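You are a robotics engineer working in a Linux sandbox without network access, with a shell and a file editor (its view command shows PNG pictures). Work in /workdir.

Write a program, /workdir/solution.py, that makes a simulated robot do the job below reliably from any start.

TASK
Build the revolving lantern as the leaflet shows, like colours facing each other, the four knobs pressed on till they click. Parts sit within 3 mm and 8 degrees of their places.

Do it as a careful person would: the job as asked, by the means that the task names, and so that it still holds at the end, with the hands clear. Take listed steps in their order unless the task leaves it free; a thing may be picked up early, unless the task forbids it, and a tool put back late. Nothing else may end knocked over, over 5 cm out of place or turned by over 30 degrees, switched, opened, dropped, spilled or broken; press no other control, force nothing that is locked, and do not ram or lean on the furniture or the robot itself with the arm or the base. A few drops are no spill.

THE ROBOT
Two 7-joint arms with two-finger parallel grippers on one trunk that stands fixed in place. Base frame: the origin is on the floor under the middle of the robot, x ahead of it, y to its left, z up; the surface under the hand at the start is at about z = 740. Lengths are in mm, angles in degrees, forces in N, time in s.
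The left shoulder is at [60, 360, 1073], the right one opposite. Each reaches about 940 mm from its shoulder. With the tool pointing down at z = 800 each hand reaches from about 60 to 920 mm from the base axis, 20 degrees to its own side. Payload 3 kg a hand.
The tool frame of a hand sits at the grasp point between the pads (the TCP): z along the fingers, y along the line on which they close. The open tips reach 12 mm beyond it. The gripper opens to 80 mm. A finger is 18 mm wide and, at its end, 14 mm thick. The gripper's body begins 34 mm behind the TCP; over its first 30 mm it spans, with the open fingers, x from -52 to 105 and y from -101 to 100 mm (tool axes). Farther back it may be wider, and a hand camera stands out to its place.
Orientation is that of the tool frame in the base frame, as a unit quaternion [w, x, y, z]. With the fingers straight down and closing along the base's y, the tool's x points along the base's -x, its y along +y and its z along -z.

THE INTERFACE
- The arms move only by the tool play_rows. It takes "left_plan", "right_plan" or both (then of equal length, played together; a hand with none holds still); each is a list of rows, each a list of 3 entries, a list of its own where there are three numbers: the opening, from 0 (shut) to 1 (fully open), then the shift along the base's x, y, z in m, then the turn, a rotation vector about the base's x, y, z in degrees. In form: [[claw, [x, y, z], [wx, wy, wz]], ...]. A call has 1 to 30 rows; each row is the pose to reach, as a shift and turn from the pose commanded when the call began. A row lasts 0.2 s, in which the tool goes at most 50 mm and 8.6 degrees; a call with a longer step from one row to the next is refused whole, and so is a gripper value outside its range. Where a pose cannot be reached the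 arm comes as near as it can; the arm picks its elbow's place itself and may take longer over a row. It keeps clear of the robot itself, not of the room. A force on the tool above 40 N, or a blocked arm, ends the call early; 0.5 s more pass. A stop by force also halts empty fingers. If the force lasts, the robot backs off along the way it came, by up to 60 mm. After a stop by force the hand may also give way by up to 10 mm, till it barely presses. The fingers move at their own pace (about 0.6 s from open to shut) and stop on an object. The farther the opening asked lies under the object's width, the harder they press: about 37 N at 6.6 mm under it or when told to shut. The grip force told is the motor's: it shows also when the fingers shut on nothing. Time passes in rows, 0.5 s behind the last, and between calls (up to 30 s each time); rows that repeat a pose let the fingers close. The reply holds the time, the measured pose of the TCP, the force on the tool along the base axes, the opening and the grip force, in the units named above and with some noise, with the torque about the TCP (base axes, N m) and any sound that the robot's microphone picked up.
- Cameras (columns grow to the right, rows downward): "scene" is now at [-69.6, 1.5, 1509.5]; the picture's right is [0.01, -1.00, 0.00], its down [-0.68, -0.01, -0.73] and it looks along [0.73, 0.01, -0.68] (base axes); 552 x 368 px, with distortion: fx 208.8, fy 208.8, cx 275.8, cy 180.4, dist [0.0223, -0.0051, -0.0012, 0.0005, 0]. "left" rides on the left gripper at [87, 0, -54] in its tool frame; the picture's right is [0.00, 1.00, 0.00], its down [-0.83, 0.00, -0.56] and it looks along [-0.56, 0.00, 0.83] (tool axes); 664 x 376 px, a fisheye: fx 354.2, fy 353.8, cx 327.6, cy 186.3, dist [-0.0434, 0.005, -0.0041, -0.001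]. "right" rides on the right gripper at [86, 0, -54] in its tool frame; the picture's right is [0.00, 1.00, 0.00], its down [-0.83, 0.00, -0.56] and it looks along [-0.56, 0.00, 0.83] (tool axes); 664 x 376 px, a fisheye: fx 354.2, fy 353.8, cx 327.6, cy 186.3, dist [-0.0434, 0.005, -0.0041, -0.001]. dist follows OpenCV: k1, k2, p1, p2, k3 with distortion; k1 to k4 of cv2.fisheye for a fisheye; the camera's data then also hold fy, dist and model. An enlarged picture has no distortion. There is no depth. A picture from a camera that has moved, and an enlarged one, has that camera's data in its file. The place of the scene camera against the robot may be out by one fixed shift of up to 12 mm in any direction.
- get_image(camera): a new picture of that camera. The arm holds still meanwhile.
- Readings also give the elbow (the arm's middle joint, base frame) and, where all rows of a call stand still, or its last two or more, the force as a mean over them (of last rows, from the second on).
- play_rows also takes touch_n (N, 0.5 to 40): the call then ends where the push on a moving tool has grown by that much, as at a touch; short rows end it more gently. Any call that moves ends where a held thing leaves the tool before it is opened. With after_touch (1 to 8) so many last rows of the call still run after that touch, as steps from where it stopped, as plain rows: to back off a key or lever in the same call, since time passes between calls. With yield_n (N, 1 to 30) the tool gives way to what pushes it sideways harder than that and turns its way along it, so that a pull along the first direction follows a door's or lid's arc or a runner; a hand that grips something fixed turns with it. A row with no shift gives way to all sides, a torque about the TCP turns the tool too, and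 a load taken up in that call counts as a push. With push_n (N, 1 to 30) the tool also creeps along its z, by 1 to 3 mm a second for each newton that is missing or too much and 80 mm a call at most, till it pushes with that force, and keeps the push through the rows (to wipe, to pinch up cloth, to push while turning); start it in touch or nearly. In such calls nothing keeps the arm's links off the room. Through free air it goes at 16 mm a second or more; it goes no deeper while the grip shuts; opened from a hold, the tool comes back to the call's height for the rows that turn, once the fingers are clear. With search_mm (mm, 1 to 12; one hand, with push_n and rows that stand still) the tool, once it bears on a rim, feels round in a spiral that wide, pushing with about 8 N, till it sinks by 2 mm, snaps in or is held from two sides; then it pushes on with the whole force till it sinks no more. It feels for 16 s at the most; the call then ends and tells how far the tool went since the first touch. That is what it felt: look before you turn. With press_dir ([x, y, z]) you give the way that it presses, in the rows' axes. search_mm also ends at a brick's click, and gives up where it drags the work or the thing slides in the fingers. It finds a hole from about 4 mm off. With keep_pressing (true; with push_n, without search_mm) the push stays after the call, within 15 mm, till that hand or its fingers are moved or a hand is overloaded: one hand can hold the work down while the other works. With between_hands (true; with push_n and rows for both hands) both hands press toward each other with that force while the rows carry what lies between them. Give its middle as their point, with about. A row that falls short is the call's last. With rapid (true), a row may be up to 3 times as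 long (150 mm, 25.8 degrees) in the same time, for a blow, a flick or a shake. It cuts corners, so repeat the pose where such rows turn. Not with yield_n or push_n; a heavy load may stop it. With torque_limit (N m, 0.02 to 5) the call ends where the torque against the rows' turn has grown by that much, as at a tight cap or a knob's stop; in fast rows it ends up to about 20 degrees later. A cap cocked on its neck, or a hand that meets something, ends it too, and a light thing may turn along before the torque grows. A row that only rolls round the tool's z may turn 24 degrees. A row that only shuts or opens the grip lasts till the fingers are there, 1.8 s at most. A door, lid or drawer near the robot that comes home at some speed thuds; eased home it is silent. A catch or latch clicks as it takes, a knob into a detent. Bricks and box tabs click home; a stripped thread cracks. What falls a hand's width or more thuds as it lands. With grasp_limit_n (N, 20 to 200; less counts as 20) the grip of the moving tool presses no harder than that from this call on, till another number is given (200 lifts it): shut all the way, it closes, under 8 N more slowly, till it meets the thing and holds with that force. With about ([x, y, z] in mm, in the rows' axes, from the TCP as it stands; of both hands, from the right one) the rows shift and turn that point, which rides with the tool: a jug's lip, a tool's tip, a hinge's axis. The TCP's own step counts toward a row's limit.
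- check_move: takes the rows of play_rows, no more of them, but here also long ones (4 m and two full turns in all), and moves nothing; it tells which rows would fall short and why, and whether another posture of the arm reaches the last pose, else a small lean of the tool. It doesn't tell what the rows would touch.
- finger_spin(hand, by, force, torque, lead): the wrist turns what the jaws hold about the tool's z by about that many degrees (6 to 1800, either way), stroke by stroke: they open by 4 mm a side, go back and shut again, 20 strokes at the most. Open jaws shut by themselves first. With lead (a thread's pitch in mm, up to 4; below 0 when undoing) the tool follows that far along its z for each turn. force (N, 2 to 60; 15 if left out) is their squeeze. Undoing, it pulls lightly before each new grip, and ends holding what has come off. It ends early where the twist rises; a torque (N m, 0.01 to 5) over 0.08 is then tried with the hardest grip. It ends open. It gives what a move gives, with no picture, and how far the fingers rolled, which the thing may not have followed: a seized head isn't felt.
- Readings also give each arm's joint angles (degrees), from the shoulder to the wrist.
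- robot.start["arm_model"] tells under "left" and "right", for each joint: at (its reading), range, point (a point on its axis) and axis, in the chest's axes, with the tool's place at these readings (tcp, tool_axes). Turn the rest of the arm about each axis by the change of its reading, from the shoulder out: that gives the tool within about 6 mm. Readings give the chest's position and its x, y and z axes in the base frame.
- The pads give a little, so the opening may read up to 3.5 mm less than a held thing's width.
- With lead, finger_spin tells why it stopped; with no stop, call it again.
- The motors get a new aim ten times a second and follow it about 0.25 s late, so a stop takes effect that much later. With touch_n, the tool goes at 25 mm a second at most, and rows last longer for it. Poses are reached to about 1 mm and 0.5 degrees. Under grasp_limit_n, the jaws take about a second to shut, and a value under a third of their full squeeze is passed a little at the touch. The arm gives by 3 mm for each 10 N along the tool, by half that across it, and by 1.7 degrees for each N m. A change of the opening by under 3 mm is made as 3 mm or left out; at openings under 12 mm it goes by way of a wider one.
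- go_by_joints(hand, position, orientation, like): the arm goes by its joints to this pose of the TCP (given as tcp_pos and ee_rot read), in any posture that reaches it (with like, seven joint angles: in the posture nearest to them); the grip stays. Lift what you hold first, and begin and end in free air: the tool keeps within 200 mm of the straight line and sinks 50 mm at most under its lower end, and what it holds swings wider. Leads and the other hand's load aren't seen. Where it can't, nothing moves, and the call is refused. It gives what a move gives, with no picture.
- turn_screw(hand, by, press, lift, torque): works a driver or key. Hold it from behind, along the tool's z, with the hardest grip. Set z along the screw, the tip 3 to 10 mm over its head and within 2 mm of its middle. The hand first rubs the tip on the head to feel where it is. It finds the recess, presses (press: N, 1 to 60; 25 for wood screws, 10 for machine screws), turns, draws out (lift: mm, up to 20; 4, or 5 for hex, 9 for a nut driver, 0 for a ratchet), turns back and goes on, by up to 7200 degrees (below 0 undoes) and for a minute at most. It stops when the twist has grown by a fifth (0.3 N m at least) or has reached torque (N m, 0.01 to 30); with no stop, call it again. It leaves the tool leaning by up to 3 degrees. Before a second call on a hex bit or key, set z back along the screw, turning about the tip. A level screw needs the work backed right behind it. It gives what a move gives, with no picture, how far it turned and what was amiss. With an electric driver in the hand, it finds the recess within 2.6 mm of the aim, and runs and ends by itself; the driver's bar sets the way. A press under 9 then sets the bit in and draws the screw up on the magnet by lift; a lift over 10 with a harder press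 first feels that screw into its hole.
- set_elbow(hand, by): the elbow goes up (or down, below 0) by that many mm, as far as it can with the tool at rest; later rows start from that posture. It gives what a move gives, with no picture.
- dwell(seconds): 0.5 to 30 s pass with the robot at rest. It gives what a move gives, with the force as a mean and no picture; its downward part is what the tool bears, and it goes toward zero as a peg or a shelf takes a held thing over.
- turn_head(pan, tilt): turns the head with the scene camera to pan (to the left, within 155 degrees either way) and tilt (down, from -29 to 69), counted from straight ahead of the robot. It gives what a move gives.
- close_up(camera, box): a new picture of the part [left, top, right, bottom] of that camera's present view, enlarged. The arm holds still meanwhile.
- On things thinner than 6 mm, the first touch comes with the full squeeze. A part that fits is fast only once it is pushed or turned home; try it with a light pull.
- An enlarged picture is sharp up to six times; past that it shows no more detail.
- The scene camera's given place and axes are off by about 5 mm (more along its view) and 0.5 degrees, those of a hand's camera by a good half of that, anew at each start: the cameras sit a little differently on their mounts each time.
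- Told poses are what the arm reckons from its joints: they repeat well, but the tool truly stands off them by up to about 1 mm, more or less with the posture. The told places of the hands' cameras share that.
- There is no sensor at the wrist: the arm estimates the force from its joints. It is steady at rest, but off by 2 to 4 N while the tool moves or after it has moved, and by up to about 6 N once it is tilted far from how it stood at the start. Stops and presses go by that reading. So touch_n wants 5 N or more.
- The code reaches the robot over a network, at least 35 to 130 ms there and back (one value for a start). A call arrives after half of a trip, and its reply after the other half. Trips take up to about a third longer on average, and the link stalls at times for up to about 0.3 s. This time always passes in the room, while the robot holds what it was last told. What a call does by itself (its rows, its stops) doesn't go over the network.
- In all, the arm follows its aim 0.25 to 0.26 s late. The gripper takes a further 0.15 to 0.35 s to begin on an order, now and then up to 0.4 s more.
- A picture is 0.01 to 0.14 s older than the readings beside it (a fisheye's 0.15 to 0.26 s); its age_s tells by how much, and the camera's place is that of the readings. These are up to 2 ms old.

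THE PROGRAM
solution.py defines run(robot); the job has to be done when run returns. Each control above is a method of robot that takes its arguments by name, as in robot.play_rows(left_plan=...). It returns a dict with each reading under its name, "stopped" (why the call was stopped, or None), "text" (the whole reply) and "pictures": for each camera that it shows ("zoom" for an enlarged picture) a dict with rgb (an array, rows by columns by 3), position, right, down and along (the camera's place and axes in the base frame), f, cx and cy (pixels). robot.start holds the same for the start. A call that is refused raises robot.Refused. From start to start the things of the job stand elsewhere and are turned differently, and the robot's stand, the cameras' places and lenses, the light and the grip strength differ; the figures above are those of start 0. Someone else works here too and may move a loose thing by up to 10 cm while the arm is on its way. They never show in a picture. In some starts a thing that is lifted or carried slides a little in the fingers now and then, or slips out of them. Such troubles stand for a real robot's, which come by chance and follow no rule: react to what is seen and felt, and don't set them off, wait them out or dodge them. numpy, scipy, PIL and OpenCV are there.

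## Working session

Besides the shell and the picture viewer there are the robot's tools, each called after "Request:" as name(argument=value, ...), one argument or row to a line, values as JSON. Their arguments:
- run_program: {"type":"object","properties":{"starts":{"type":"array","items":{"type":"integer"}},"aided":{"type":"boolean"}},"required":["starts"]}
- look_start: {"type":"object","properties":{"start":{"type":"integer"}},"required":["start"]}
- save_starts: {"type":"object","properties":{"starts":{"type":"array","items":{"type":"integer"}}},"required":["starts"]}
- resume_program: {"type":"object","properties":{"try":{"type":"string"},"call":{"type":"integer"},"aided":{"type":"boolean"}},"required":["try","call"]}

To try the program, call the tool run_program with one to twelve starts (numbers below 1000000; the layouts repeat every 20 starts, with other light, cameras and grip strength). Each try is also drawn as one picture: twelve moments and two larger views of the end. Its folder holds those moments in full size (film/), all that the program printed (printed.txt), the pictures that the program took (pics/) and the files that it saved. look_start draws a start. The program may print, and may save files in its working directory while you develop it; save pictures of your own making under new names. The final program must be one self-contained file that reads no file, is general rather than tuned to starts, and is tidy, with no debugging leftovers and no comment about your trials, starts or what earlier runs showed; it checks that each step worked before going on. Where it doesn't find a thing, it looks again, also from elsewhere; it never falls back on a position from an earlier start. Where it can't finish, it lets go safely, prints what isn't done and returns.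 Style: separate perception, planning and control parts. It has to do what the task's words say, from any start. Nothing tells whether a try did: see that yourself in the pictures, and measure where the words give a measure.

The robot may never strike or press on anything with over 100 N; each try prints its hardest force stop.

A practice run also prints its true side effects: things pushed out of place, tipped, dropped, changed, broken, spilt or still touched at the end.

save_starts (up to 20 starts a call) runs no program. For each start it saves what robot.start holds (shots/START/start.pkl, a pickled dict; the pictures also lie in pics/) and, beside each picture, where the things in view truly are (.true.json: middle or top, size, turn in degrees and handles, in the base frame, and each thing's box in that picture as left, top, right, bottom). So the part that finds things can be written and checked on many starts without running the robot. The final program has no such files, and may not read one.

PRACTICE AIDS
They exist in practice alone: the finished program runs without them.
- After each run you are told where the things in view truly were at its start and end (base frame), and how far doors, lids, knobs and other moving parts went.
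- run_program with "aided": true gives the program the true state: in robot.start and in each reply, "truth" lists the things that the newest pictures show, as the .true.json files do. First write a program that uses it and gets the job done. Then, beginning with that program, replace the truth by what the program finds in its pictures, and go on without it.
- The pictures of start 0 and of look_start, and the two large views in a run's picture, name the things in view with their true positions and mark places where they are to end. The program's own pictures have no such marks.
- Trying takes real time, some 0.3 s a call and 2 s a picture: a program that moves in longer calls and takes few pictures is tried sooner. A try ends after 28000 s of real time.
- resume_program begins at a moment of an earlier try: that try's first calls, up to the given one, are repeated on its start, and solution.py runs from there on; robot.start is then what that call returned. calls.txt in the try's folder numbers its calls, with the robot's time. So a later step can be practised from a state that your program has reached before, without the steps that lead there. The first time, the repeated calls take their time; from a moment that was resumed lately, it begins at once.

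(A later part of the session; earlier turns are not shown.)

```bash
cd /workdir && cat src/d_survey.py src/e_cameras.py
```

```text
# =============================================================================
# Perception: finding things on the table by their colours and sizes
# =============================================================================

FAMILIES = ((GREEN,), (RED,), (WOOD, BRASS, BROWN, YELLOW), (WHITE, STEEL, BLACK, DARK))
FAMILY_OF = np.array([[material in family for family in FAMILIES].index(True) for material in range(DARK + 1)])


def table_gains(pictures):
    """The gains that give the table top, the commonest greenish colour in the pictures, its known colour."""
    colours = np.concatenate([np.asarray(picture["rgb"], float)[::4, ::4, :3].reshape(-1, 3) for picture in pictures])
    colours = colours[colours[:, 1] > np.maximum(colours[:, 0], 30)]
    greenness = (2 * colours[:, 1] - colours[:, 0] - colours[:, 2]) / colours.sum(1)
    typical = np.median(colours[greenness > np.median(greenness)], axis=0)
    hues = tones(colours / 255)[:, :2]
    for _ in range(3):
        typical = np.median(colours[np.linalg.norm(hues - tones(typical / 255)[:2], axis=1) < 0.03], axis=0)
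    return np.array(MATERIAL_COLOURS[GREEN]) / (typical / 255)


def material_likeness(rgb, palette=MATERIAL_TONES):
    """How like each tone of the palette the colours are; 1 for the likest."""
    apart = np.sum((tones(rgb)[..., None, :2] - palette[:, :2]) ** 2, axis=-1) / (2 * 0.03 ** 2)
    return np.exp(apart.min(-1, keepdims=True) - apart).astype(np.float32)


def family_shares(rgb):
    """How much each colour belongs to each family of materials."""
    likeness = material_likeness(rgb)
    likeness = np.stack([likeness[..., list(family)].max(-1) for family in FAMILIES], -1)
    return likeness / likeness.sum(-1, keepdims=True)


class Probes:
    """Points spread over the surface of a mesh, without its underside if it stands, and the hull of its bulk."""

    def __init__(self, mesh, count=260, standing=True):
        generator = np.random.default_rng(0)
        triangles = mesh.corners[mesh.triangles]
        areas = np.linalg.norm(np.cross(*(triangles[:, 1:] - triangles[:, :1]).transpose(1, 0, 2)), axis=1)
        areas = np.cumsum(areas * ((mesh.normals[:, 2] > -0.5) | (not standing)))
        faces = generator.permutation(np.searchsorted(areas, (np.arange(count) + 0.5) / count * areas[-1]))
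        self.points = np.einsum("ij,ijk->ik", generator.dirichlet((1, 1, 1), count), triangles[faces])
        self.normals, self.materials = mesh.normals[faces], mesh.materials[faces]
        bulk = triangles[mesh.materials != STEEL].reshape(-1, 3)
        self.hull = bulk[np.unique((bulk @ generator.normal(size=(3, 60))).argmax(0))]


class Chart:
    """Pictures taken from one place, laid flat on the table top."""

    CELL, LOW, HIGH = 2.0, np.array([470.0, -600.0]), np.array([1230.0, 700.0])
    AROUND = np.array([(np.cos(a), np.sin(a)) for a in np.arange(12) * np.pi / 6]).T

    def __init__(self, views):
        self.views, self.eye, self.known = views, views[0].eye, []
        xs, ys = (np.arange(low, high, self.CELL) for low, high in zip(self.LOW, self.HIGH))
        grid = np.stack(np.meshgrid(xs, ys, [TABLE_Z], indexing="ij"), -1)[:, :, 0]
        rgb, self.open = np.zeros(grid.shape), np.zeros(grid.shape[:2], np.uint8)
        for view in views:
            shown = view.shows(grid)
            rgb[shown], self.open[shown] = view.colours(view.project(grid))[shown], 1
        self.shares = family_shares(rgb)
        self.layers = {}

    def cells(self, points):
        flat = self.eye[:2] + (points[..., :2] - self.eye[:2]) * (
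            (self.eye[2] - TABLE_Z) / np.maximum(self.eye[2] - points[..., 2:], 1.0))
        return (flat - self.LOW) / self.CELL

    def explain(self, mesh, at):
        """Takes what a known thing covers out of the search."""
        self.known.append((mesh, at))
        self.layers = {}
        for rings, _ in mesh.pieces:
            outline = cv2.convexHull(np.rint(self.cells(moved(at, rings))[..., ::-1]).astype(np.int32).reshape(-1, 2))
            cv2.fillConvexPoly(self.open, outline, 0)
            cv2.polylines(self.open, [outline], True, 0, 4)

    def _evidence(self, blur):
        """One layer for each family, and a last one for anything but table."""
        if blur not in self.layers:
            anything = 1 - self.shares[..., :1]
            layers = np.concatenate([1 - anything, (anything + self.shares[..., 1:]) / 2, anything], -1)
            layers[self.open == 0] = (0.4, 0.4, 0.4, 0.4, 0.0)
            layers = cv2.GaussianBlur(layers, (0, 0), blur / self.CELL)
            self.layers[blur] = np.pad(layers, ((1, 1), (1, 1), (0, 0)))
        return self.layers[blur]

    def _scores(self, evidence, probes, places, count):
        """For places (x, y, yaw): the share of the mesh that shows its colours, less what spills over its outline."""
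        def read(cells, layer):
            index = np.clip(np.rint(cells) + 1, 0, np.array(evidence.shape[:2]) - 1).astype(int)
            return evidence[index[..., 0], index[..., 1], layer]

        axes = turn(np.outer(places[:, 2], UP)).transpose(0, 2, 1)
        origins = np.c_[places[:, :2], np.full(len(places), TABLE_Z)][:, None]
        toward = unit(self.eye - origins) @ axes.transpose(0, 2, 1)
        weights = np.maximum(toward[:, 0] @ probes.normals[:count].T, 0)
        covered = read(self.cells(probes.points[:count] @ axes + origins), FAMILY_OF[probes.materials[:count]])
        hull = self.cells(probes.hull @ axes + origins)
        rim = np.take_along_axis(hull, (hull @ self.AROUND).argmax(1)[..., None], 1) + self.AROUND.T * 7 / self.CELL
        rim = np.concatenate([rim, (rim + np.roll(rim, 1, axis=1)) / 2], 1)
        return np.sum(weights * covered, 1) / weights.sum(1) - 0.6 * read(rim, -1).mean(1)

    def search(self, mesh, low, high):
        """The pose, between these bounds on (x, y, yaw), where the colours suit the mesh best, and its score."""
        probes, generator = Probes(mesh), np.random.default_rng(0)
        step = np.clip(mesh.radius / 6, 5, 16)
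        width = np.array([step, step, np.degrees(1.5 * step / mesh.radius)])
        places = np.stack(np.meshgrid(*map(np.arange, low, np.add(high, 1e-3), width)), -1).reshape(-1, 3)
        scores = np.concatenate([self._scores(self._evidence(step / 3), probes, some, 60)
                                 for some in np.array_split(places, len(places) // 2000 + 1)])
        for kept in (80, 40, 20, 8):
            places, width = places[np.argsort(-scores)[:kept]], width / 2
            places = np.concatenate([places, places[generator.integers(len(places), size=300)]
                                     + generator.normal(size=(300, 3)) * width]).clip(low, high)
            scores = self._scores(self._evidence(max(width[0] / 2, 1.0)), probes, places, None)
        x, y, yaw = places[scores.argmax()]
        return pose((x, y, TABLE_Z), yaw), float(scores.max())

    def find(self, mesh, low, high):
        """Searches by colour in narrow ranges of yaw and lets the edges decide. Gives a pose, or None."""
        cuts = np.linspace(low[2], high[2], max(int((high[2] - low[2]) / 20), 1) + 1)
        guesses = [self.search(mesh, (*low[:2], start), (*high[:2], end)) for start, end in zip(cuts, cuts[1:])]
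        least = max(0.5, max(score for _, score in guesses) - 0.15)
        spread = (6, 6, 3, 0, 0, 6 if high[2] > low[2] else 0)
        fits = [(fit_pose(self.views, mesh, at, spread, others=self.known), score)
                for at, score in guesses if score >= least]
        fit, score = max(fits, key=lambda pair: pair[0].support + pair[1], default=(None, 0))
        if not fit or fit.support < 0.28 or fit.support + score < 1.0:
            return None
        ray = fit.at[:3, 3] - self.eye
        return shifted(fit.at, ray * (TABLE_Z - fit.at[2, 3]) / ray[2])


class Oddity:
    """For each material, how much better it explains each spot of a view than what is known to be there."""

    STEP = 2

    def __init__(self, view, bodies):
        self.view = view
        shape = view.size // self.STEP
        grid = np.stack(np.meshgrid(*[(np.arange(n) + 0.5) * self.STEP - 0.5 for n in shape]), -1)
        bodies = bodies + view.blinds
        sight = Sight(view, bodies)
        self.depth, material, _, owner = map(np.array, zip(*[sight.cast(row) for row in grid]))
        self.scale = view.focal / self.STEP / view.depth(view.on_level(view.size / 2, TABLE_Z))
        rgb = cv2.resize(view.rgb, tuple(shape), interpolation=cv2.INTER_AREA)
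        masks, plain = material[..., None] == np.arange(len(MATERIAL_TONES)), material_likeness(rgb)
        samples = [rgb[mask] for mask in (masks & (plain > 0.3)).transpose(2, 0, 1)]
        as_seen = [np.median(tones(some), axis=0) if len(some) > 200 else tone
                   for some, tone in zip(samples, MATERIAL_TONES)]
        likeness, familiar = np.split(material_likeness(rgb, np.r_[MATERIAL_TONES, as_seen]), 2, axis=-1)
        usual = (np.maximum(likeness, familiar) * self._widened(masks)).max(-1, keepdims=True)
        self.values = (1 - usual) * (1 + likeness) / 2 - np.maximum(usual - likeness, 0) / 2
        unsure = np.isin(owner, [k for k, (mesh, _) in enumerate(bodies) if mesh in PATTERNED])
        unsure |= np.isin(material, (STEEL, BLACK)) | ((owner < 0) & ~self._table_top(plain[..., GREEN] > 0.99))
        self.values[self._widened(unsure)] = 0

    @staticmethod
    def _table_top(green):
        """The convex region that the large green patches span."""
        region = np.zeros(green.shape, np.uint8)
        patches = cv2.morphologyEx(green.astype(np.uint8), cv2.MORPH_OPEN, np.ones((15, 15), np.uint8))
        if patches.any():
            cv2.fillConvexPoly(region, cv2.convexHull(cv2.findNonZero(patches)), 1)
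        return region > 0

    def _widened(self, mask):
        size = 2 * int(3 * self.scale + 0.5) + 1
        return cv2.dilate(mask.astype(np.uint8), np.ones((size, size), np.uint8)) > 0

    def blur(self, length):
        self.blurred = cv2.GaussianBlur(self.values, (0, 0), max(length * self.scale, 0.5))

    def read(self, points, materials):
        """The blurred evidence for points of these materials; 0 for points that are hidden or out of view."""
        cells = np.floor((self.view.project(points) + 0.5) / self.STEP).astype(int)
        inside = cells.clip(0, np.array(self.depth.shape[::-1]) - 1)
        column, row = inside[..., 0], inside[..., 1]
        seen = np.all(cells == inside, -1) & (self.view.depth(points) < self.depth[row, column] + 4)
        return self.blurred[row, column, materials] * seen


class Hunt:
    """Finds a part that may lie anyhow, by what several views show that the known things do not explain."""

    def __init__(self, views, bench, part):
        self.views, self.bodies, self.kind = views, bench.bodies(part), part.kind
        self.niches = [at for at, _ in bench.niches(part.kind)]
        self.maps = [Oddity(view, self.bodies) for view in views]
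        self.probes = Probes(part.kind.mesh, 300, standing=False)
        self.generator = np.random.default_rng(0)

    def _blur(self, length):
        for oddity in self.maps:
            oddity.blur(length)

    def _scores(self, centres, axes, count=None):
        probes, inverses = self.probes, axes.transpose(0, 2, 1)
        points = (probes.points[:count] - self.kind.mesh.centre) @ inverses + centres[:, None]
        normals, scores = probes.normals[:count] @ inverses, []
        for oddity in self.maps:
            weights = np.maximum(np.einsum("ijk,ik->ij", normals, unit(oddity.view.eye - centres)), 0)
            scores.append(np.sum(weights * oddity.read(points, probes.materials[:count]), 1) / weights.sum(1))
        return np.mean(scores, axis=0) - np.maximum(TABLE_Z - 1.5 - points[..., 2].min(1), 0) / 20

    def _first_guesses(self, middle, reach, count=6000):
        """Poses all round the oddest places; many of them lie flat or stand upright."""
        ticks, generator = np.arange(-reach, reach, 6.0), self.generator
        places = np.stack(np.meshgrid(middle[0] + ticks, middle[1] + ticks, TABLE_Z + np.arange(8, 200, 8.0)), -1)
        places, commonest = places.reshape(-1, 3), np.bincount(self.probes.materials).argmax()
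        values = np.mean([oddity.read(places, commonest) for oddity in self.maps], axis=0)
        places = places[np.argsort(-values)[:400]][generator.integers(400, size=count)]
        tilts = np.choose(generator.integers(4, size=count),
                          (0, 90, 90, np.degrees(np.arccos(generator.uniform(-1, 1, count)))))
        angles = np.c_[generator.uniform(0, 360, count), tilts, generator.uniform(0, 360, count)]
        axes = Rotation.from_euler("ZYZ", angles, degrees=True).as_matrix()
        return places + axes[:, :, 2] * generator.uniform(-0.4, 0.4, (count, 1)) * self.kind.height, axes

    def _climb(self, centres, axes, widths):
        """Breeds the best poses in ever finer steps; gives the winner."""
        for width, kept in widths:
            self._blur(width / 2)
            best = np.argsort(-self._scores(centres, axes, 120))[:kept]
            parents = np.r_[best, best[self.generator.integers(len(best), size=1200)]]
            steps = self.generator.normal(size=(len(parents), 6)) * width * (np.arange(len(parents)) >= kept)[:, None]
            centres = centres[parents] + steps[:, :3]
            axes = turn(np.degrees(steps[:, 3:] / self.kind.mesh.radius)) @ axes[parents]
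        best = self._scores(centres, axes).argmax()
        return pose(centres[best], axes=axes[best]) @ pose(-self.kind.mesh.centre)

    def _colour_score(self, at):
        self._blur(0)
        return self._scores(moved(at, [self.kind.mesh.centre]), at[None, :3, :3])[0]

    def _judge(self, guess, resting):
        """Lets the edges refine a guess; gives the pose and how well edges and colours together bear it out."""
        kind, middle = self.kind, guess @ pose(self.kind.mesh.centre)
        if resting:
            middle, spread = pose(middle[:3, 3]), (3, 3, 1, 0, 0, np.degrees(3 / kind.mesh.radius))
        else:
            play = 2 + kind.mesh.radius / 16
            swing = np.degrees(play / kind.mesh.radius)
            spread = (play, play, play, swing, swing, 12 if kind.period else 0)
        fit = fit_pose(self.views, kind.mesh, guess, spread, middle, self.bodies)
        return fit.at, self._colour_score(fit.at) + 0.5 * fit.support + 0.08 * resting

    def near(self, guess):
        """The best of the ways in which the part could lie just about there, and its merit."""
        kind, centre = self.kind, self.kind.mesh.centre
        guesses = [self._climb(moved(start, [centre]), start[None, :3, :3], ((3, 30), (2, 20), (1, 10)))
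                   for start in (guess, kind.end_for_end(guess))]
        middle, squat = moved(guesses[0], centre), kind.height < 3 * kind.span
        yaws = np.arange(0, 360, 30) if squat else [bearing_of(at[:3, 2]) for at in guesses]
        rests = [pose(middle, yaw) @ leaning(90) for yaw in yaws]
        rests += [pose(middle, yaw_of(guess) + yaw) for yaw in ((0, 30, 60) if kind is POST else (0,))]
        rests = [kind.resting(at @ pose(-centre)) for at in rests]
        rests = [at for at in rests if abs(moved(at, centre)[2] - middle[2]) < 4 + kind.height / 5]
        rests += [at for at in self.niches if self._colour_score(at) > 0.15]
        if kind is POST:
            guesses = [levelled(guesses[0]) @ pose(yaw=roll) for roll in (0, 30, 60)]
        verdicts = [self._judge(at, False) for at in [guess] + guesses] + [self._judge(at, True) for at in rests]
        return max(verdicts, key=lambda verdict: verdict[1])

    def about(self, middle, reach=260.0):
        """Where the part most likely is within `reach` of a place, and the merit of that."""
        self._blur(3)
        return self.near(self._climb(*self._first_guesses(middle, reach), ((6, 200), (4, 100), (3, 50), (2, 25))))


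# =============================================================================
# Perception: the cameras, their errors, and the measurements the job asks for
# =============================================================================

def told_tool(reading, side):
    w, x, y, z = reading[side + "_ee_rot"]
    return pose(reading[side + "_tcp_pos"], axes=Rotation.from_quat([x, y, z, w]).as_matrix())


class Camera:
    """One of the robot's cameras; `error` leads from its told pose to its true one."""

    def __init__(self, robot, name):
        self.robot, self.name = robot, name
        self.lens = robot.start["pictures"][name]
        self.size = np.array(np.shape(self.lens["rgb"])[1::-1])
        self.error, self.gains = np.eye(4), None

    def _close_ups(self, boxes):
        pictures = [self.robot.close_up(camera=self.name, box=np.ravel(box).tolist())["pictures"]["zoom"]
                    for box in boxes]
        if self.gains is None:
            self.gains = table_gains(pictures)
        views = [View(picture, self.gains) for picture in pictures]
        for view in views:
            view.camera = view.told @ self.error
        return views


class HeadCamera(Camera):
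    PAN, TILT = 4, 42
    WORK_AREA = np.array([(x, y, z) for x, z in ((480, TABLE_Z), (1000, 900)) for y in (-430, 540)])

    def __init__(self, robot):
        super().__init__(robot, "scene")
        robot.turn_head(pan=self.PAN, tilt=self.TILT)
        view = View(robot.get_image(camera="scene")["pictures"]["scene"], (1, 1, 1))
        corners = view.project(self.WORK_AREA).clip(2, self.size - 2)
        (left, top), (right, bottom) = corners.min(0), corners.max(0)
        middle = (left + right) / 2
        self.boxes = [(left, top, middle + 2, bottom), (middle - 2, top, right, bottom)]

    def views(self):
        return self._close_ups(self.boxes)

    def calibrate(self, base_at):
        """Corrects the camera's pose by where the bare base seems to stand; tells whether that worked."""
        views, (x, y), yaw = self.views(), base_at[:2, 3], yaw_of(base_at)
        seen = Chart(views).find(BASE.mesh, (x - 50, y - 50, yaw - 5), (x + 50, y + 50, yaw + 5))
        if seen is None:
            return False
        camera = shifted(views[0].camera, base_at[:3, 3] - seen[:3, 3])
        for view in views:
            view.camera = camera
        fit = fit_pose(views, BASE.mesh, base_at, (4, 4, 8, 0.2, 0.2, 0.4), frame=camera)
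        self.error = inverse(views[0].told) @ base_at @ inverse(fit.at) @ camera
        return True


class HandCamera(Camera):
    def __init__(self, robot, side):
        super().__init__(robot, side)
        self.mount = inverse(told_tool(robot.start, side)) @ camera_pose(self.lens)

    def view(self, tool, points, border=12.0):
        """An enlarged picture of these points, with `border` mm around them, from the hand as it stands."""
        local = moved(inverse(tool @ self.mount @ self.error), points)
        angles = np.arctan2(np.linalg.norm(local[:, :2], axis=1), local[:, 2]).clip(0, 1.2)
        radii = angles * np.polyval(np.r_[self.lens["dist"][::-1], 1], angles ** 2)
        pixels = (self.lens["cx"], self.lens["cy"]) + self.lens["f"] * radii[:, None] * unit(local[:, :2])
        pad = border * self.lens["f"] / np.linalg.norm(local, axis=1).mean()
        low, high = (pixels.min(0) - pad).clip(0, self.size), (pixels.max(0) + pad).clip(0, self.size)
        half = np.minimum(max((high - low).max(), 60), self.size) / 2
        centre = np.clip((low + high) / 2, half, self.size - half)
        view, = self._close_ups([(centre - half, centre + half)])
        view.tool = view.told @ inverse(self.mount)
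        return view

    def calibrate(self, views, fits):
        """Finds the camera's error from fits of the base in several views; gives the base's true pose, or None."""
        arm_noise = np.diag([0.35] * 3 + [0.05] * 3) ** 2
        whiteners = [np.linalg.cholesky(np.linalg.inv(fit.covariance + arm_noise)).T for fit in fits]

        def base_at(values):
            return pose(values[6:9], values[9])

        def misfits(values):
            seen = [view.camera @ inverse(view.told @ small_motion(values[:6])) @ base_at(values) for view in views]
            return np.concatenate([values[:3] / 3, values[3:6] / 0.4, [(values[8] - TABLE_Z) / 0.3]] + [
                whitener @ offset_between(at, fit.at) for whitener, at, fit in zip(whiteners, seen, fits)])

        first = np.r_[np.zeros(6), fits[0].at[:3, 3], yaw_of(fits[0].at)]
        values = optimize.least_squares(misfits, first, loss="soft_l1", f_scale=2.0).x
        if np.abs(misfits(values)).max() > 7:
            return None
        self.error = small_motion(values[:6])
        return base_at(values)


SEARCH_LOW, SEARCH_HIGH = (505, -500), (1000, 600)


def search_for(chart, bench, thing, nearby=False):
    """The pose of a thing, near where it last stood or anywhere in the chart, or None."""
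    if thing.kind is LEAFLET:
        at, score = chart.search(LEAFLET_FOOT, (860, -250, -30), (1160, 250, 30))
        return at if score > 0.4 else None
    mesh, place, yaw = bench.laden(thing), thing.at[:2, 3], yaw_of(thing.at)
    if nearby and not place.any():
        return None
    if nearby:
        swing = 5 if thing.kind.period else 0
        return chart.find(mesh, (*place - 22, yaw - swing), (*place + 22, yaw + swing))
    swing = thing.kind.period / 2 if mesh is thing.kind.mesh else 60
    return chart.find(mesh, (*SEARCH_LOW, yaw - swing), (*SEARCH_HIGH, yaw + swing))


def find_lost(views, bench):
    """Finds what it can of the lost things: where they last stood, or else anywhere in the views."""
    chart = Chart(views)
    for blind in views[0].blinds:
        chart.explain(*blind)
    for thing in bench.on_table():
        if not thing.lost:
            chart.explain(bench.laden(thing), thing.at)
    for nearby in (True, False):
        for thing in bench.missing():
            at = search_for(chart, bench, thing, nearby)
            if at is not None:
                bench.relocate(thing, at)
                chart.explain(bench.laden(thing), at)


def fit_loose(view, bench, part):
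    """Fits a part that rests near where it is believed to be."""
    lean = 1.0 if part.rack else 0.0
    twist = np.degrees(2 / part.kind.mesh.radius) if part.fallen else 2 if part.kind.period else 0
    spread = np.array([3, 3, 0, lean, lean / 2, twist])
    frame = pose(moved(part.at, part.kind.mesh.centre)) if part.fallen else part.at
    others = bench.bodies(part)
    fits = [fit_pose([view], part.kind.mesh, part.at, scale * spread + (0, 0, 0.7, 0, 0, 0), frame, others)
            for scale in (1, 3)]
    fit = fits[1] if fits[1].support > fits[0].support + 0.08 else fits[0]
    fit.at[2, 3] = part.at[2, 3]
    return fit


def fit_held(views, bench, kind, tool, held):
    """Fits a part between the fingers; unless it is just as believed, it may have slid down or swung round."""
    frame = pose(tool[:3, 3], axes=held[:3, :3]) @ pose(yaw=kind.grip_yaw)
    twist, others, long = 1.0 if kind.period else 0, bench.bodies(), kind.height > 80
    best = fit_pose(views, kind.mesh, held, (1.5, 1.5, 1.5, 1.2, 1.2, twist), frame, others)
    to_beat = best.support + 0.08
    for drop, swing in ((0, 0), (8, 0), (18, 0), (0, 12), (0, -12), (0, 24), (0, -24), (0, 36), (0, -36)):
        if best.support > (0.8 if not swing else 0.65 if long else 0.45):
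            break
        guess = frame @ small_motion(np.array([0, 0, -drop, 0, swing, 0])) @ inverse(frame) @ held
        spread = (6, 1.5, 5, 1.2, 4, twist) if long or swing else (1.2, 1.2, 5, 1.2, 1.2, twist)
        fit = fit_pose(views, kind.mesh, guess, spread, frame, others)
        if fit.support > to_beat:
            best, to_beat = fit, fit.support
    return best


def fit_lantern(views, bench, spread):
    """Fits the base, with the posts and the top that are on it, as one body."""
    firm = [part for part in bench.built if part.kind in (POST, TOP)]
    others = bench.surroundings() + [(part.kind.mesh, bench.base.at @ part.at)
                                     for part in bench.built if part not in firm]
    mesh = joined([(BASE.mesh, pose())] + [part.body for part in firm])
    return fit_pose(views, mesh, bench.base.at, spread, frame=raised(bench.base.at, 80), others=others)


def anchor(view, bench):
    """Nudges a view's camera so that it shows the lantern where that is believed to stand; gives the support."""
    fit = fit_lantern([view], bench, (0.8, 0.8, 0.8, 0.12, 0.12, 0.12))
    if fit.support > 0.4:
        view.camera = bench.base.at @ inverse(fit.at) @ view.camera
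    return fit.support


def redness(view, bench, panel):
    """Of the panel's coloured field that the view shows: how much is red, and how many points that rests on."""
    field = np.array([(x, 0, z) for x in np.linspace(-42, 42, 15) for z in np.linspace(16, 100, 15)])
    points = moved(panel.at, field)
    pixels = view.project(points[view.shows(points, 3)])
    _, material, _, owner = Sight(view, [(RED_PANEL.mesh, panel.at), *bench.bodies(panel), *view.blinds]).cast(pixels)
    pixels = pixels[(owner == 0) & (material == RED)]
    if not len(pixels):
        return 0.5, 0
    _, red, yellow, _ = family_shares(view.colours(pixels)).sum(0)
    return red / max(red + yellow, 1e-6), len(pixels)
```

```bash
cd /workdir && sed -n 1,300p src/f_planning.py
```

```text
# =============================================================================
# Planning: reach, clearance, grasps and paths
# =============================================================================

class ArmModel:
    """Kinematics of one arm, for many poses at once."""

    STRETCH_LIMIT = 42.0

    def __init__(self, start, side):
        self.side, model = side, start["arm_model"][side]
        chest = pose(start["chest position"], axes=np.array(start["chest axes"], float).T)
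        self.zero = np.array(model["at"], float)
        self.limits = np.array(model["range"], float)
        self.limits[3, 0] = self.STRETCH_LIMIT
        self.points = moved(chest, model["point"])
        self.axes = unit(np.array(model["axis"], float) @ chest[:3, :3].T)
        self.tool = chest @ pose(model["tcp"], axes=np.array(model["tool_axes"], float).T)
        self.shoulder = self.points[0]
        self.sense = np.sign(self.axes[0, 2])

    def forward(self, joints):
        """Tool positions and axes, and each joint's point and axis."""
        axes, shift = np.tile(np.eye(3), (len(joints), 1, 1)), np.zeros((len(joints), 3))
        points, directions = [], []
        for k in range(7):
            points.append(axes @ self.points[k] + shift)
            directions.append(axes @ self.axes[k])
            axes = axes @ turn(np.outer(joints[:, k] - self.zero[k], self.axes[k]))
            shift = points[-1] - axes @ self.points[k]
        return axes @ self.tool[:3, 3] + shift, axes @ self.tool[:3, :3], np.stack(points, 1), np.stack(directions, 1)

    def bearing(self, tool):
        return bearing_of(tool[:3, 3] - self.shoulder)

    def heading(self, tool):
        """The tool's yaw, counted the way round that the last joint can go."""
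        middle = self.bearing(tool) - self.sense * self.limits[6].mean()
        return middle + wrapped(np.degrees(np.arctan2(-tool[0, 1], tool[1, 1])) - middle)

    def solve(self, tools):
        """Elbow-up postures for the tool poses, and the degrees left to the nearest joint limit."""
        tools = np.array(tools)
        bearings = np.array([self.bearing(tool) for tool in tools])
        rolls = bearings - np.array([self.heading(tool) for tool in tools])
        joints = np.tile([0.0, 25, 0, 105, 0, 50, 0], (len(tools), 1))
        joints[:, 0], joints[:, 6] = self.sense * bearings, self.sense * rolls
        low, high = self.limits.T
        for _ in range(30):
            position, axes, points, directions = self.forward(joints)
            twist = Rotation.from_matrix(tools[:, :3, :3] @ axes.transpose(0, 2, 1)).as_rotvec()
            error = np.concatenate([(tools[:, :3, 3] - position) / 300, twist], 1)
            rates = np.concatenate([np.cross(directions, position[:, None] - points) / 300, directions], 2)
            wish = np.maximum(low + 30 - joints, 0) - np.maximum(joints - high + 30, 0)
            wish[:, 2] -= joints[:, 2] * 0.5
            wish = np.radians(wish) * 0.4
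            rest = error - np.einsum("bjk,bj->bk", rates, wish)
            gram = rates.transpose(0, 2, 1) @ rates + 2e-4 * np.eye(6)
            step = np.degrees(wish + (rates @ np.linalg.solve(gram, rest[..., None]))[..., 0])
            joints = joints + step * np.minimum(1, 20 / np.abs(step).max(1, keepdims=True).clip(1e-9))
            joints[:, 3] = np.maximum(joints[:, 3], self.STRETCH_LIMIT - 10)
        spare = np.minimum(joints - low, high - joints).min(1)
        return joints, np.where(np.linalg.norm(error, axis=1) < 0.01, spare, -99.0)

    def detour(self, start, end):
        """How far the tool strays while the joints go straight between two postures that share its pose."""
        first, middle, last = self.forward(np.linspace(start, end, 3))[0]
        return np.linalg.norm(middle - (first + last) / 2)

    def forearm(self, joints):
        """Points along the underside of the wrist and forearm."""
        points = self.forward(joints)[2]
        elbow, wrist = points[:, 3], points[:, 5]
        line = wrist[:, None] + np.linspace(0, 0.5, 6)[:, None] * (elbow - wrist)[:, None]
        angles = np.arange(12) * np.pi / 6
        bowl = np.concatenate([np.c_[r * np.cos(angles), r * np.sin(angles), np.full(12, z)]
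                               for r, z in ((25, -72), (55, -55), (75, -20))])
        return (line[:, :, None] + bowl).reshape(len(joints), -1, 3)


def box_skin(low, high, step=6.0):
    ticks = [np.linspace(a, b, int((b - a) / step) + 2) for a, b in zip(low, high)]
    grid = np.stack(np.meshgrid(*ticks), -1).reshape(-1, 3)
    return grid[np.any(np.isclose(grid, low) | np.isclose(grid, high), axis=1)]


def tube_skin(radius, low, high, step=8.0):
    angles = np.linspace(0, 2 * np.pi, int(2 * np.pi * radius / step), endpoint=False)
    return np.array([(radius * np.cos(a), radius * np.sin(a), z) for a in angles for z in np.arange(low, high, step)])


HAND_SKIN = np.concatenate([
    box_skin((-19, -102, -70), (19, 102, -34)), box_skin((-23, -102, -126), (23, 104, -70), 8),
    box_skin((-52, -17, -80), (-19, 17, -42)), box_skin((76, -13, -78), (108, 13, -44)),
    box_skin((19, -6, -96), (80, 6, -70)), box_skin((-27, -92, -152), (27, -40, -110), 8),
    tube_skin(33, -108, -86), tube_skin(46, -240, -104)])


FINGER_TIP = 12.0


def finger_skin(width):
    finger = box_skin((-9.5, 0, -34), (9.5, 14.5, FINGER_TIP), 4)
    finger[:, 1] += width / 2 + np.interp(-finger[:, 2], (6, 23), (0, 11.5))
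    return np.concatenate([finger, finger * (1, -1, 1)])


def mesh_skin(mesh, step=8.0):
    return np.concatenate([box_skin(rings.min((0, 1)), rings.max((0, 1)) + 1e-3, step) for rings, _ in mesh.pieces])


class Relief:
    """The heights of everything on the table, widened by several margins.

    Above the level `cruise` a hand is safe even from things that somebody has moved.
    """

    CELL, ORIGIN, SHAPE = 1.5, np.array([300.0, -650.0]), (600, 900)
    MARGINS = (1.5, 3.0, 4.5, 6.0, 9.0, 12.0, 18.0)

    def __init__(self, bodies):
        heights = np.zeros(self.SHAPE, np.float32)
        pieces = [moved(at, rings).reshape(-1, 3) for mesh, at in bodies for rings, _ in mesh.pieces]
        for piece in sorted(pieces, key=lambda corners: corners[:, 2].max()):
            cells = np.rint((piece[:, 1::-1] - self.ORIGIN[::-1]) / self.CELL).astype(np.int32)
            cv2.fillConvexPoly(heights, cv2.convexHull(cells), float(piece[:, 2].max()))
        self.cruise = 9 + max(moved(at, mesh.corners)[:, 2].max() for mesh, at in bodies if mesh is not LEAFLET.mesh)
        self.layers = {}
        for margin in self.MARGINS:
            size = 2 * int(margin / self.CELL) + 1
            wider = cv2.dilate(heights, cv2.getStructuringElement(cv2.MORPH_ELLIPSE, (size, size)))
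            self.layers[margin] = np.maximum(wider + margin / 2, TABLE_Z + 1.0)

    def lift(self, points, margin):
        """How far each set of points has to rise to keep this margin."""
        cells = np.rint((points[..., :2] - self.ORIGIN) / self.CELL).astype(int).clip(0, np.array(self.SHAPE) - 1)
        return (self.layers[margin][cells[..., 0], cells[..., 1]] - points[..., 2]).max(-1)

    def climb(self, points):
        """How far each set of points has to rise to the cruising level."""
        return self.cruise - points[..., 2].min(-1)

    def clearance(self, points):
        return max([0.0] + list(itertools.takewhile(lambda margin: self.lift(points, margin) <= 0, self.MARGINS)))


def likenesses(kind, at):
    """The poses in which a part looks the same as at `at`."""
    return [at @ pose(yaw=angle) for angle in np.arange(0, 360, kind.period or 15)]


def grasp_of(kind, point, pitch):
    return pose(point, axes=tool_axes(kind.grip_yaw, pitch))


@dataclass
class Stance:
    """A tool pose, the part's pose that goes with it, and how comfortable it is (1 at best, below 0 unusable)."""
    tool: np.ndarray
    part: np.ndarray
    ease: float


def best_stance(model, relief, parts, grasp, opening, rise):
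    """Among equivalent poses of a part, the one where the hand has most room and reach, also `rise` mm higher."""
    skin = np.concatenate([HAND_SKIN, finger_skin(opening)])
    tools = [part @ grasp for part in parts]
    usable = [k for k, tool in enumerate(tools) if abs(tool[2, 1]) < 0.15 and tool[2, 2] < -0.45
              and (HAND_SKIN @ tool[2, :3]).min() + tool[2, 3] > TABLE_Z + 5]
    best = Stance(tools[0], parts[0], -9.0)
    if not usable:
        return best
    joints, spare = model.solve([raised(tools[k], height) for height in (0, rise) for k in usable])
    for k, joint_spare, forearm in zip(usable, spare.reshape(2, -1).min(0), model.forearm(joints)):
        if joint_spare < 0:
            continue
        room = relief.clearance(np.concatenate([moved(tools[k], skin), forearm]))
        # Turned a little outward, the hand lets the other hand's camera see between its fingers.
        twist = abs(wrapped(model.heading(tools[k]) + 0.35 * model.bearing(tools[k])))
        ease = min((room - 2) / 7, joint_spare / 18, 1.0) - twist / 2000
        if ease > best.ease:
            best = Stance(tools[k], parts[k], ease)
    return best


@dataclass
class Grip:
    """How the jaws take a part. `hold` is the part's pose in the tool frame once they are shut."""
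    stance: Stance
    hold: np.ndarray
    opening: float
    widths: tuple             # the least and the most that the shut jaws may read


def upright_grips(model, relief, part):
    kind = part.kind
    for point, pitch in itertools.product(kind.grips, kind.pitches):
        grasp = grasp_of(kind, point, pitch)
        stance = best_stance(model, relief, likenesses(kind, part.at), grasp, kind.opening, 70)
        yield Grip(stance, inverse(grasp), kind.opening, jaw_readings(kind.width))


def jaw_readings(width):
    return max(width - 3.8, 1.0), width + 2.5


def fits_in_hand(kind, hold):
    skin = moved(inverse(hold), HAND_SKIN)
    return not any(np.all((skin > rings.min((0, 1)) - 3) & (skin < rings.max((0, 1)) + 3), axis=1).any()
                   for rings, _ in kind.mesh.pieces)


def crosswise_grips(model, relief, part, pitches, skews=(0,)):
    """Grips across a fallen part. Jaws that come askew turn it square as they shut."""
    kind = part.kind
    ends = [part.at, kind.end_for_end(part.at)] if kind is POST else [part.at]
    roll = np.radians(wrapped(yaw_of(inverse(levelled(part.at)) @ part.at), kind.period)) if kind.period else 0
    for skew, (height, width), pitch, at, facing in itertools.product(skews, kind.stations, pitches, ends, (0, 180)):
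        point, slant = moved(at, (0, 0, height)), np.radians(min(abs(skew), 80))
        across = width * (np.cos(roll) + abs(np.sin(roll))) / np.cos(slant) + 19 * np.tan(slant)
        opening = max(min(across, 2 * kind.mesh.radius) + 12, 18)
        tool = pose(point, axes=tool_axes(bearing_of(at[:3, 2]) + facing + skew, pitch))
        fingers = moved(tool, finger_skin(opening))
        tool = raised(tool, max(relief.lift(fingers, 3.0) + 0.8, 0))
        bite = 2 * point[2] - tool[2, 3] - fingers[:, 2].min()
        hold = inverse(tool) @ pose(point, skew) @ pose(-point) @ levelled(at)
        if opening <= 80 and bite > 3.5 and fits_in_hand(kind, hold):
            stance = best_stance(model, relief, [part.at], inverse(part.at) @ tool, opening, 150)
            yield Grip(stance, hold, opening, (2.0, opening - 3) if skew else jaw_readings(width))


def righting_grips(model, relief, part):
    return crosswise_grips(model, relief, part, (-45, 28, -52, 22, -38, 35, -60, 45, -30, 15))


def rescuing_grips(model, relief, part):
    skews = (0, 25, -25, 48, -48) + ((70, -70, 90) if part.kind.height < 40 else ())
    return crosswise_grips(model, relief, part, (0, 20, -20, -42), skews)


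@dataclass
class Transfer:
    """How one hand takes a part and sets it down."""
    side: str
    part: Thing
    grip: Grip
    place: Stance

    @property
    def ease(self):
        return min(self.grip.stance.ease, self.place.ease)


def best_place(model, relief, goals, hold, opening, rise, enough=0.25):
    """`goals` are lists of equivalent poses of a held part; gives the first easy stance, else the least cramped."""
    stances = []
    for goal in goals:
        stances.append(best_stance(model, relief, goal, inverse(hold), opening, rise))
        if stances[-1].ease > enough:
            break
    return max(stances, key=lambda stance: stance.ease)


def plan_transfer(models, bench, parts, goals, rise, grips=upright_grips):
    """The first comfortable transfer of one of the parts to one of the goals, else the least cramped, else None."""
    best, goal = None, goals[0][0]
    for part in sorted(parts, key=lambda part: distance(part.at, goal)):
        relief = Relief(bench.bodies(without=part))
        for model in sorted(models, key=lambda model: -model.shoulder[1] * (part.at[1, 3] + 0.3 * goal[1, 3] - 20)):
            for grip in grips(model, relief, part):
                if grip.stance.ease > (best.ease if best else 0):
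                    place = best_place(model, relief, goals, grip.hold, grip.opening, rise)
                    if place.ease > (best.ease if best else 0):
                        best = Transfer(model.side, part, grip, place)
                if best and best.ease > 0.5:
                    return best
            if best and best.ease > 0.25:
                return best
    return best


def plan_step(models, bench):
    """A transfer for the leaflet's next step, or None."""
    kind, seats = bench.due()
    parts = [part for part in bench.at_rest() if part.kind is kind and not part.fallen]
    plans = (plan_transfer(models, bench, parts, [likenesses(kind, bench.base.at @ seat)], kind.entry + 12)
             for seat in seats)
    return next(filter(None, plans), None)


def plan_seat(model, bench, kind, hold):
    """The seat, in the base's frame, for a part that is in the hand; None if it is not due or cannot get there."""
    due, seats = bench.due()
    goals = [likenesses(kind, bench.base.at @ seat) for seat in seats]
    stance = best_place(model, Relief(bench.bodies()), goals, hold, kind.opening, kind.entry + 12, enough=0.0)
    return inverse(bench.base.at) @ stance.part if kind is due and stance.ease > -0.2 else None
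```

```bash
cd /workdir && sed -n 300,560p src/f_planning.py
```

```text
def ways_to_stand(kind, spot):
    """Poses from which a part that is let go ends upright on the spot: square ones first, then tipped ones."""
    return [[kind.resting(at @ leaning(tip)) for at in likenesses(kind, spot)]
            for tip in np.unique(np.linspace(0, kind.rights, 3))]


def ways_to_lie(kind, spot):
    middle = pose(-kind.mesh.centre)
    return [kind.resting(spot @ pose(yaw=yaw) @ leaning(90) @ middle) for yaw in range(0, 360, 30)]


def can_grip(models, bench, part, grips):
    relief = Relief(bench.bodies(without=part))
    return any(grip.stance.ease > 0 for model in models for grip in grips(model, relief, part))


def plan_stand(models, bench, part, keep_out=(), tries=12):
    """A transfer that stands a part, upright or fallen, on a free spot near it; or None."""
    grips = righting_grips if part.fallen else upright_grips
    if not can_grip(models, bench, part, grips):
        return None
    spots = itertools.islice(free_spots(bench, part, keep_out, part.at[:2, 3]), tries)
    plans = (plan_transfer(models, bench, [part], ways_to_stand(part.kind, spot), 30, grips) for spot in spots)
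    return next(filter(None, plans), None)


def plan_rescue(models, bench, part, keep_out=()):
    """A transfer that lays a fallen part out in the open, in such a way that it can be stood up there; or None."""
    kind = part.kind
    if not can_grip(models, bench, part, rescuing_grips):
        return None
    for spot in itertools.islice(free_spots(bench, part, keep_out, part.at[:2, 3], gap=85), 5):
        laid = [Thing(kind, at) for at in ways_to_lie(kind, spot)]
        goal = [thing.at for thing in laid if plan_stand(models, bench.imagine(gone=[part], new=[thing]), thing, tries=2)]
        transfer = goal and plan_transfer(models, bench, [part], [goal], 30, rescuing_grips)
        if transfer:
            return transfer
    return None


def plan_relay(models, bench):
    """A transfer that stands a part on the table so that the next step can take it from there, or None."""
    kind, seats = bench.due()
    for part in [part for part in bench.at_rest() if part.kind is kind and kind.stands and not part.fallen]:
        midway = (part.at[:2, 3] + (bench.base.at @ seats[0])[:2, 3]) / 2 - (150, 0)
        for spot in itertools.islice(free_spots(bench, part, [], midway), 12):
            transfer = plan_transfer(models, bench, [part], [likenesses(kind, spot)], 30)
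            if transfer and plan_step(models, bench.imagine(gone=[part], new=[Thing(kind, transfer.place.part)])):
                return transfer
    return None


def plan_release(model, bench, part, hold):
    """A pose in which the hand can leave its part: on a free spot, else where it was taken."""
    kind, relief = part.kind, Relief(bench.bodies())
    for spot in itertools.islice(free_spots(bench, part, [], part.at[:2, 3], gap=60), 12 * kind.stands):
        stance = best_place(model, relief, ways_to_stand(kind, spot) + [ways_to_lie(kind, spot)], hold, kind.opening, 30)
        if stance.ease > 0:
            return stance.part
    return part.at


def plan_route(model, relief, start, end, skin, steps=24):
    """Tool poses from start to end that pass over everything; `skin` is what the hand carries, in its frame."""
    share = np.linspace(0, 1, steps + 1)
    headings = model.heading(start), model.heading(end)
    leans = [pose(axes=turn([0, 0, -heading]) @ at[:3, :3]) for heading, at in zip(headings, (start, end))]
    line = [pose(blend(start, end, s)[:3, 3], np.interp(s, (0, 1), headings)) @ blend(*leans, s) for s in share]
    from_ends = np.minimum(share, 1 - share) * (distance(start, end) + 2 * abs(headings[1] - headings[0]))
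    margins = np.where(from_ends > 45, 18.0, 4.5)
    climbs = relief.climb(np.array([moved(at, skin) for at in line]))
    inward = unit((model.shoulder - line[steps // 2][:3, 3]) * (1, 1, 0))
    best = None
    for ramp, bow in ((1, 0), (70, 0), (70, 40), (100, 80), (200, 130), (400, 190)):
        path = [shifted(at, bow * np.sin(np.pi * s) * inward) for at, s in zip(line, share)]
        forearms = model.forearm(model.solve(path)[0])
        needs = [relief.lift(np.concatenate([moved(at, skin), forearm]), margin)
                 for at, forearm, margin in zip(path, forearms, margins)]
        needs = np.maximum(needs, climbs * np.minimum(from_ends / ramp, 1)).clip(0)
        path = [raised(at, lift) for at, lift in zip(path, arch_over(ndimage.maximum_filter1d(needs, 3)))]
        spare = model.solve(path)[1].min()
        if best is None or spare > best[0]:
            best = spare, [start, *path, end]
        if spare > -4:
            break
    return best[1]


def arch_over(heights):
    """The lowest concave line that lies on or above the heights."""
    index, arch = np.arange(len(heights)), np.array(heights, float)
    for first, last in itertools.combinations(index, 2):
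        chord = np.interp(index, (first, last), (heights[first], heights[last]), left=0, right=0)
        arch = np.maximum(arch, chord)
    return arch


def viewpoint(camera_mount, target, reach, heading, pitch, off_axis=34.0):
    """The tool pose from which the hand's camera sees the target `reach` mm away, `off_axis` from the tool's z."""
    axes = tool_axes(heading, pitch)
    sight = reach * np.array([-np.sin(np.radians(off_axis)), 0, np.cos(np.radians(off_axis))])
    return pose(target - axes @ (camera_mount[:3, 3] + sight), axes=axes)


def in_sight(camera_mount, tool, target):
    """The tool pose, shifted on its level, from which the hand's camera has the target well within its picture."""
    sight = target - moved(tool, camera_mount[:3, 3])
    across, _, along = sight @ tool[:3, :3]
    angle = np.radians(np.clip(np.degrees(np.arctan2(-across, along)), 17, 44))
    ray, heading = tool[:3, :3] @ (-np.sin(angle), 0, np.cos(angle)), unit(tool[:3, 0] * (1, 1, 0))
    return shifted(tool, (sight - ray * sight[2] / min(ray[2], -0.4)) @ heading * heading)


def first_free(model, relief, tools, opening=80.0):
    """The first of these tool poses that the arm reaches with room to spare, or None."""
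    joints, spare = model.solve(tools)
    skin = np.concatenate([HAND_SKIN, finger_skin(opening)])
    for tool, joint_spare, forearm in zip(tools, spare, model.forearm(joints)):
        if joint_spare > 3 and relief.lift(np.concatenate([moved(tool, skin), forearm]), 18.0) <= 0:
            return tool
    return None


def footprint(mesh, at):
    """The outline, seen from above, of a thing."""
    return cv2.convexHull(moved(at, mesh.corners)[:, :2].astype(np.float32))[:, 0]


def gap_between(first, second):
    """How far apart two convex outlines are, at least; below 0 where they overlap."""
    sides = np.concatenate([outline - np.roll(outline, 1, axis=0) for outline in (first, second)])
    directions = unit(np.c_[sides[:, 1], -sides[:, 0]]).T
    a, b = first @ directions, second @ directions
    return float(np.maximum(a.min(0) - b.max(0), b.min(0) - a.max(0)).max())


def swept_by_base(start, end):
    corners = np.concatenate([footprint(BASE.mesh, blend(start, end, share)) for share in (0, 0.5, 1)])
    return cv2.convexHull(corners)[:, 0]


def reach_at_sites(models, bench, sites):
    """For each site of the base, the least joint degrees to spare in the remaining steps with posts and panels."""
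    worst = np.full(len(sites), 90.0)
    for kind, seat in bench.pending():
        if kind in (POST, *PANELS):
            model = models[0 if kind is POST else 1]
            grasp = grasp_of(kind, kind.grips[0], 25)
            tools = [at @ grasp for site in sites for at in likenesses(kind, raised(site @ seat, kind.entry + 10))]
            worst = np.minimum(worst, model.solve(tools)[1].reshape(len(sites), -1).max(1))
    return worst


def rehearse(models, bench):
    """The least ease with which the remaining posts and panels get from their racks to their seats."""
    worst = 1.0
    for kind, seat in bench.pending():
        used = [part for part in bench.loose if part.kind is kind][:1]
        racked = [part for part in bench.at_rest() if part.kind is kind and part.rack]
        if kind in (POST, *PANELS) and racked:
            transfer = plan_transfer(models, bench, racked, [likenesses(kind, bench.base.at @ seat)], kind.entry + 12)
            if not transfer:
                return -1.0
            used, worst = [transfer.part], min(worst, transfer.ease)
        bench = bench.imagine(gone=used, built=[Thing(kind, seat)])
    return worst


def open_sites(bench):
    """(effort, site, things in the way) for the places where the base could be slid, the easiest first."""
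    now = bench.base.at
    outlines = {thing: footprint(*thing.body) for thing in bench.fixtures + bench.at_rest()}
    gaps_now = {thing: gap_between(footprint(*bench.base.body), outline) for thing, outline in outlines.items()}
    options = [(0.0, now, [])]
    for dx, dy in itertools.product(range(-260, 101, 13), range(-195, 196, 13)):
        site = shifted(now, (dx, dy, 0))
        if 630 < site[0, 3] < 780 and abs(site[1, 3]) < 100 and np.hypot(dx, dy) > 20:
            swept, final = swept_by_base(now, site), footprint(BASE.mesh, site)
            in_way = [thing for thing, outline in outlines.items()
                      if gap_between(swept, outline) < min(10, gaps_now[thing] - 1)
                      or gap_between(final, outline) < (36 if thing.kind in (KNOB, LIGHT) else 18)]
            if all(thing.kind.stands and not thing.rack for thing in in_way):
                effort = np.hypot(dx, dy) / 80 + sum(0.5 if thing.kind is KNOB else 2.5 for thing in in_way)
                options.append((effort, site, in_way))
    return sorted(options, key=lambda option: option[0])


def plan_site(models, bench):
    """Where to build: a pose of the base within easy reach, near where it stands, and the things in its way."""
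    options, tried = open_sites(bench), []
    for first in range(0, len(options), 20):
        batch = options[first:first + 20]
        for (_, site, in_way), spare in zip(batch, reach_at_sites(models, bench, [option[1] for option in batch])):
            if spare > 9 and len(tried) < 10 and all(distance(site, other) > 20 for _, other, _ in tried):
                tried.append((rehearse(models, bench.imagine(site=site, gone=in_way)), site, in_way))
                if tried[-1][0] > 0.25:
                    return site, in_way
    return max(tried, key=lambda trial: trial[0], default=options[0])[1:]


def plan_slide(model, relief, bench, site):
    """A grasp for sliding the base, and its width: on the boss or the top's handle, else on a rod."""
    base, kinds = bench.base.at, [part.kind for part in bench.built]
    holds = [] if SPINDLE in kinds else [(BASE, pose())]
    holds += [(TOP, part.at) for part in bench.built if part.kind is TOP]
    handles = [(like @ grasp_of(kind, kind.grips[0], pitch), kind.width)
               for kind, at in holds for pitch in kind.pitches for like in likenesses(kind, at)]
    way = (inverse(base) @ site)[:3, 3]
    rods = sorted(corner_seats(ROD_TOP - 2), key=lambda rod: -rod[:3, 3] @ way)
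    handles += [(rod @ pose(axes=tool_axes(model.bearing(base) - yaw_of(base), pitch)), 6.0)
                for rod in rods[:3] for pitch in (20, 35) if TOP not in kinds]
    for grasp, width in handles:
        if best_stance(model, relief, [base], grasp, width + 10, 60).ease > 0 and model.solve([site @ grasp])[1] > 3:
            return grasp, width
    return None


def plan_press(models, relief, knob_at):
    """The side and the tool pose with which shut fingertips rest on the tip of a knob, or None."""
    for pitch in (0, 10, 20, 30):
        touch = lengthwise(grasp_of(KNOB, (0, 0, KNOB.height), pitch), -FINGER_TIP)
        stances = {model.side: best_stance(model, relief, likenesses(KNOB, raised(knob_at, 12)), touch, 0, 30)
                   for model in models}
        side = max(stances, key=lambda side: stances[side].ease)
        if stances[side].ease > 0.2:
            return side, raised(stances[side].tool, -12)
    return None


def free_spots(bench, part, keep_out, near, gap=38.0):
    """Poses on the table, the nearest first and not close together, where a part can stand clear of everything else."""
    outlines = [footprint(*body) for body in bench.bodies(part)] + list(keep_out)
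    yaw, taken = yaw_of(part.at) if part.kind is TOP else 0, []
    spots = [pose((x, y, TABLE_Z), yaw) for x in range(540, 760, 20) for y in range(-480, 560, 20)]
    for spot in sorted(spots, key=lambda spot: np.linalg.norm(spot[:2, 3] - near)):
        outline = footprint(part.kind.mesh, spot)
        if (outline[:, 0].min() > 490 + gap and all(distance(spot, other) > 35 for other in taken)
                and all(gap_between(outline, other) > gap for other in outlines)):
            taken.append(spot)
            yield spot
```

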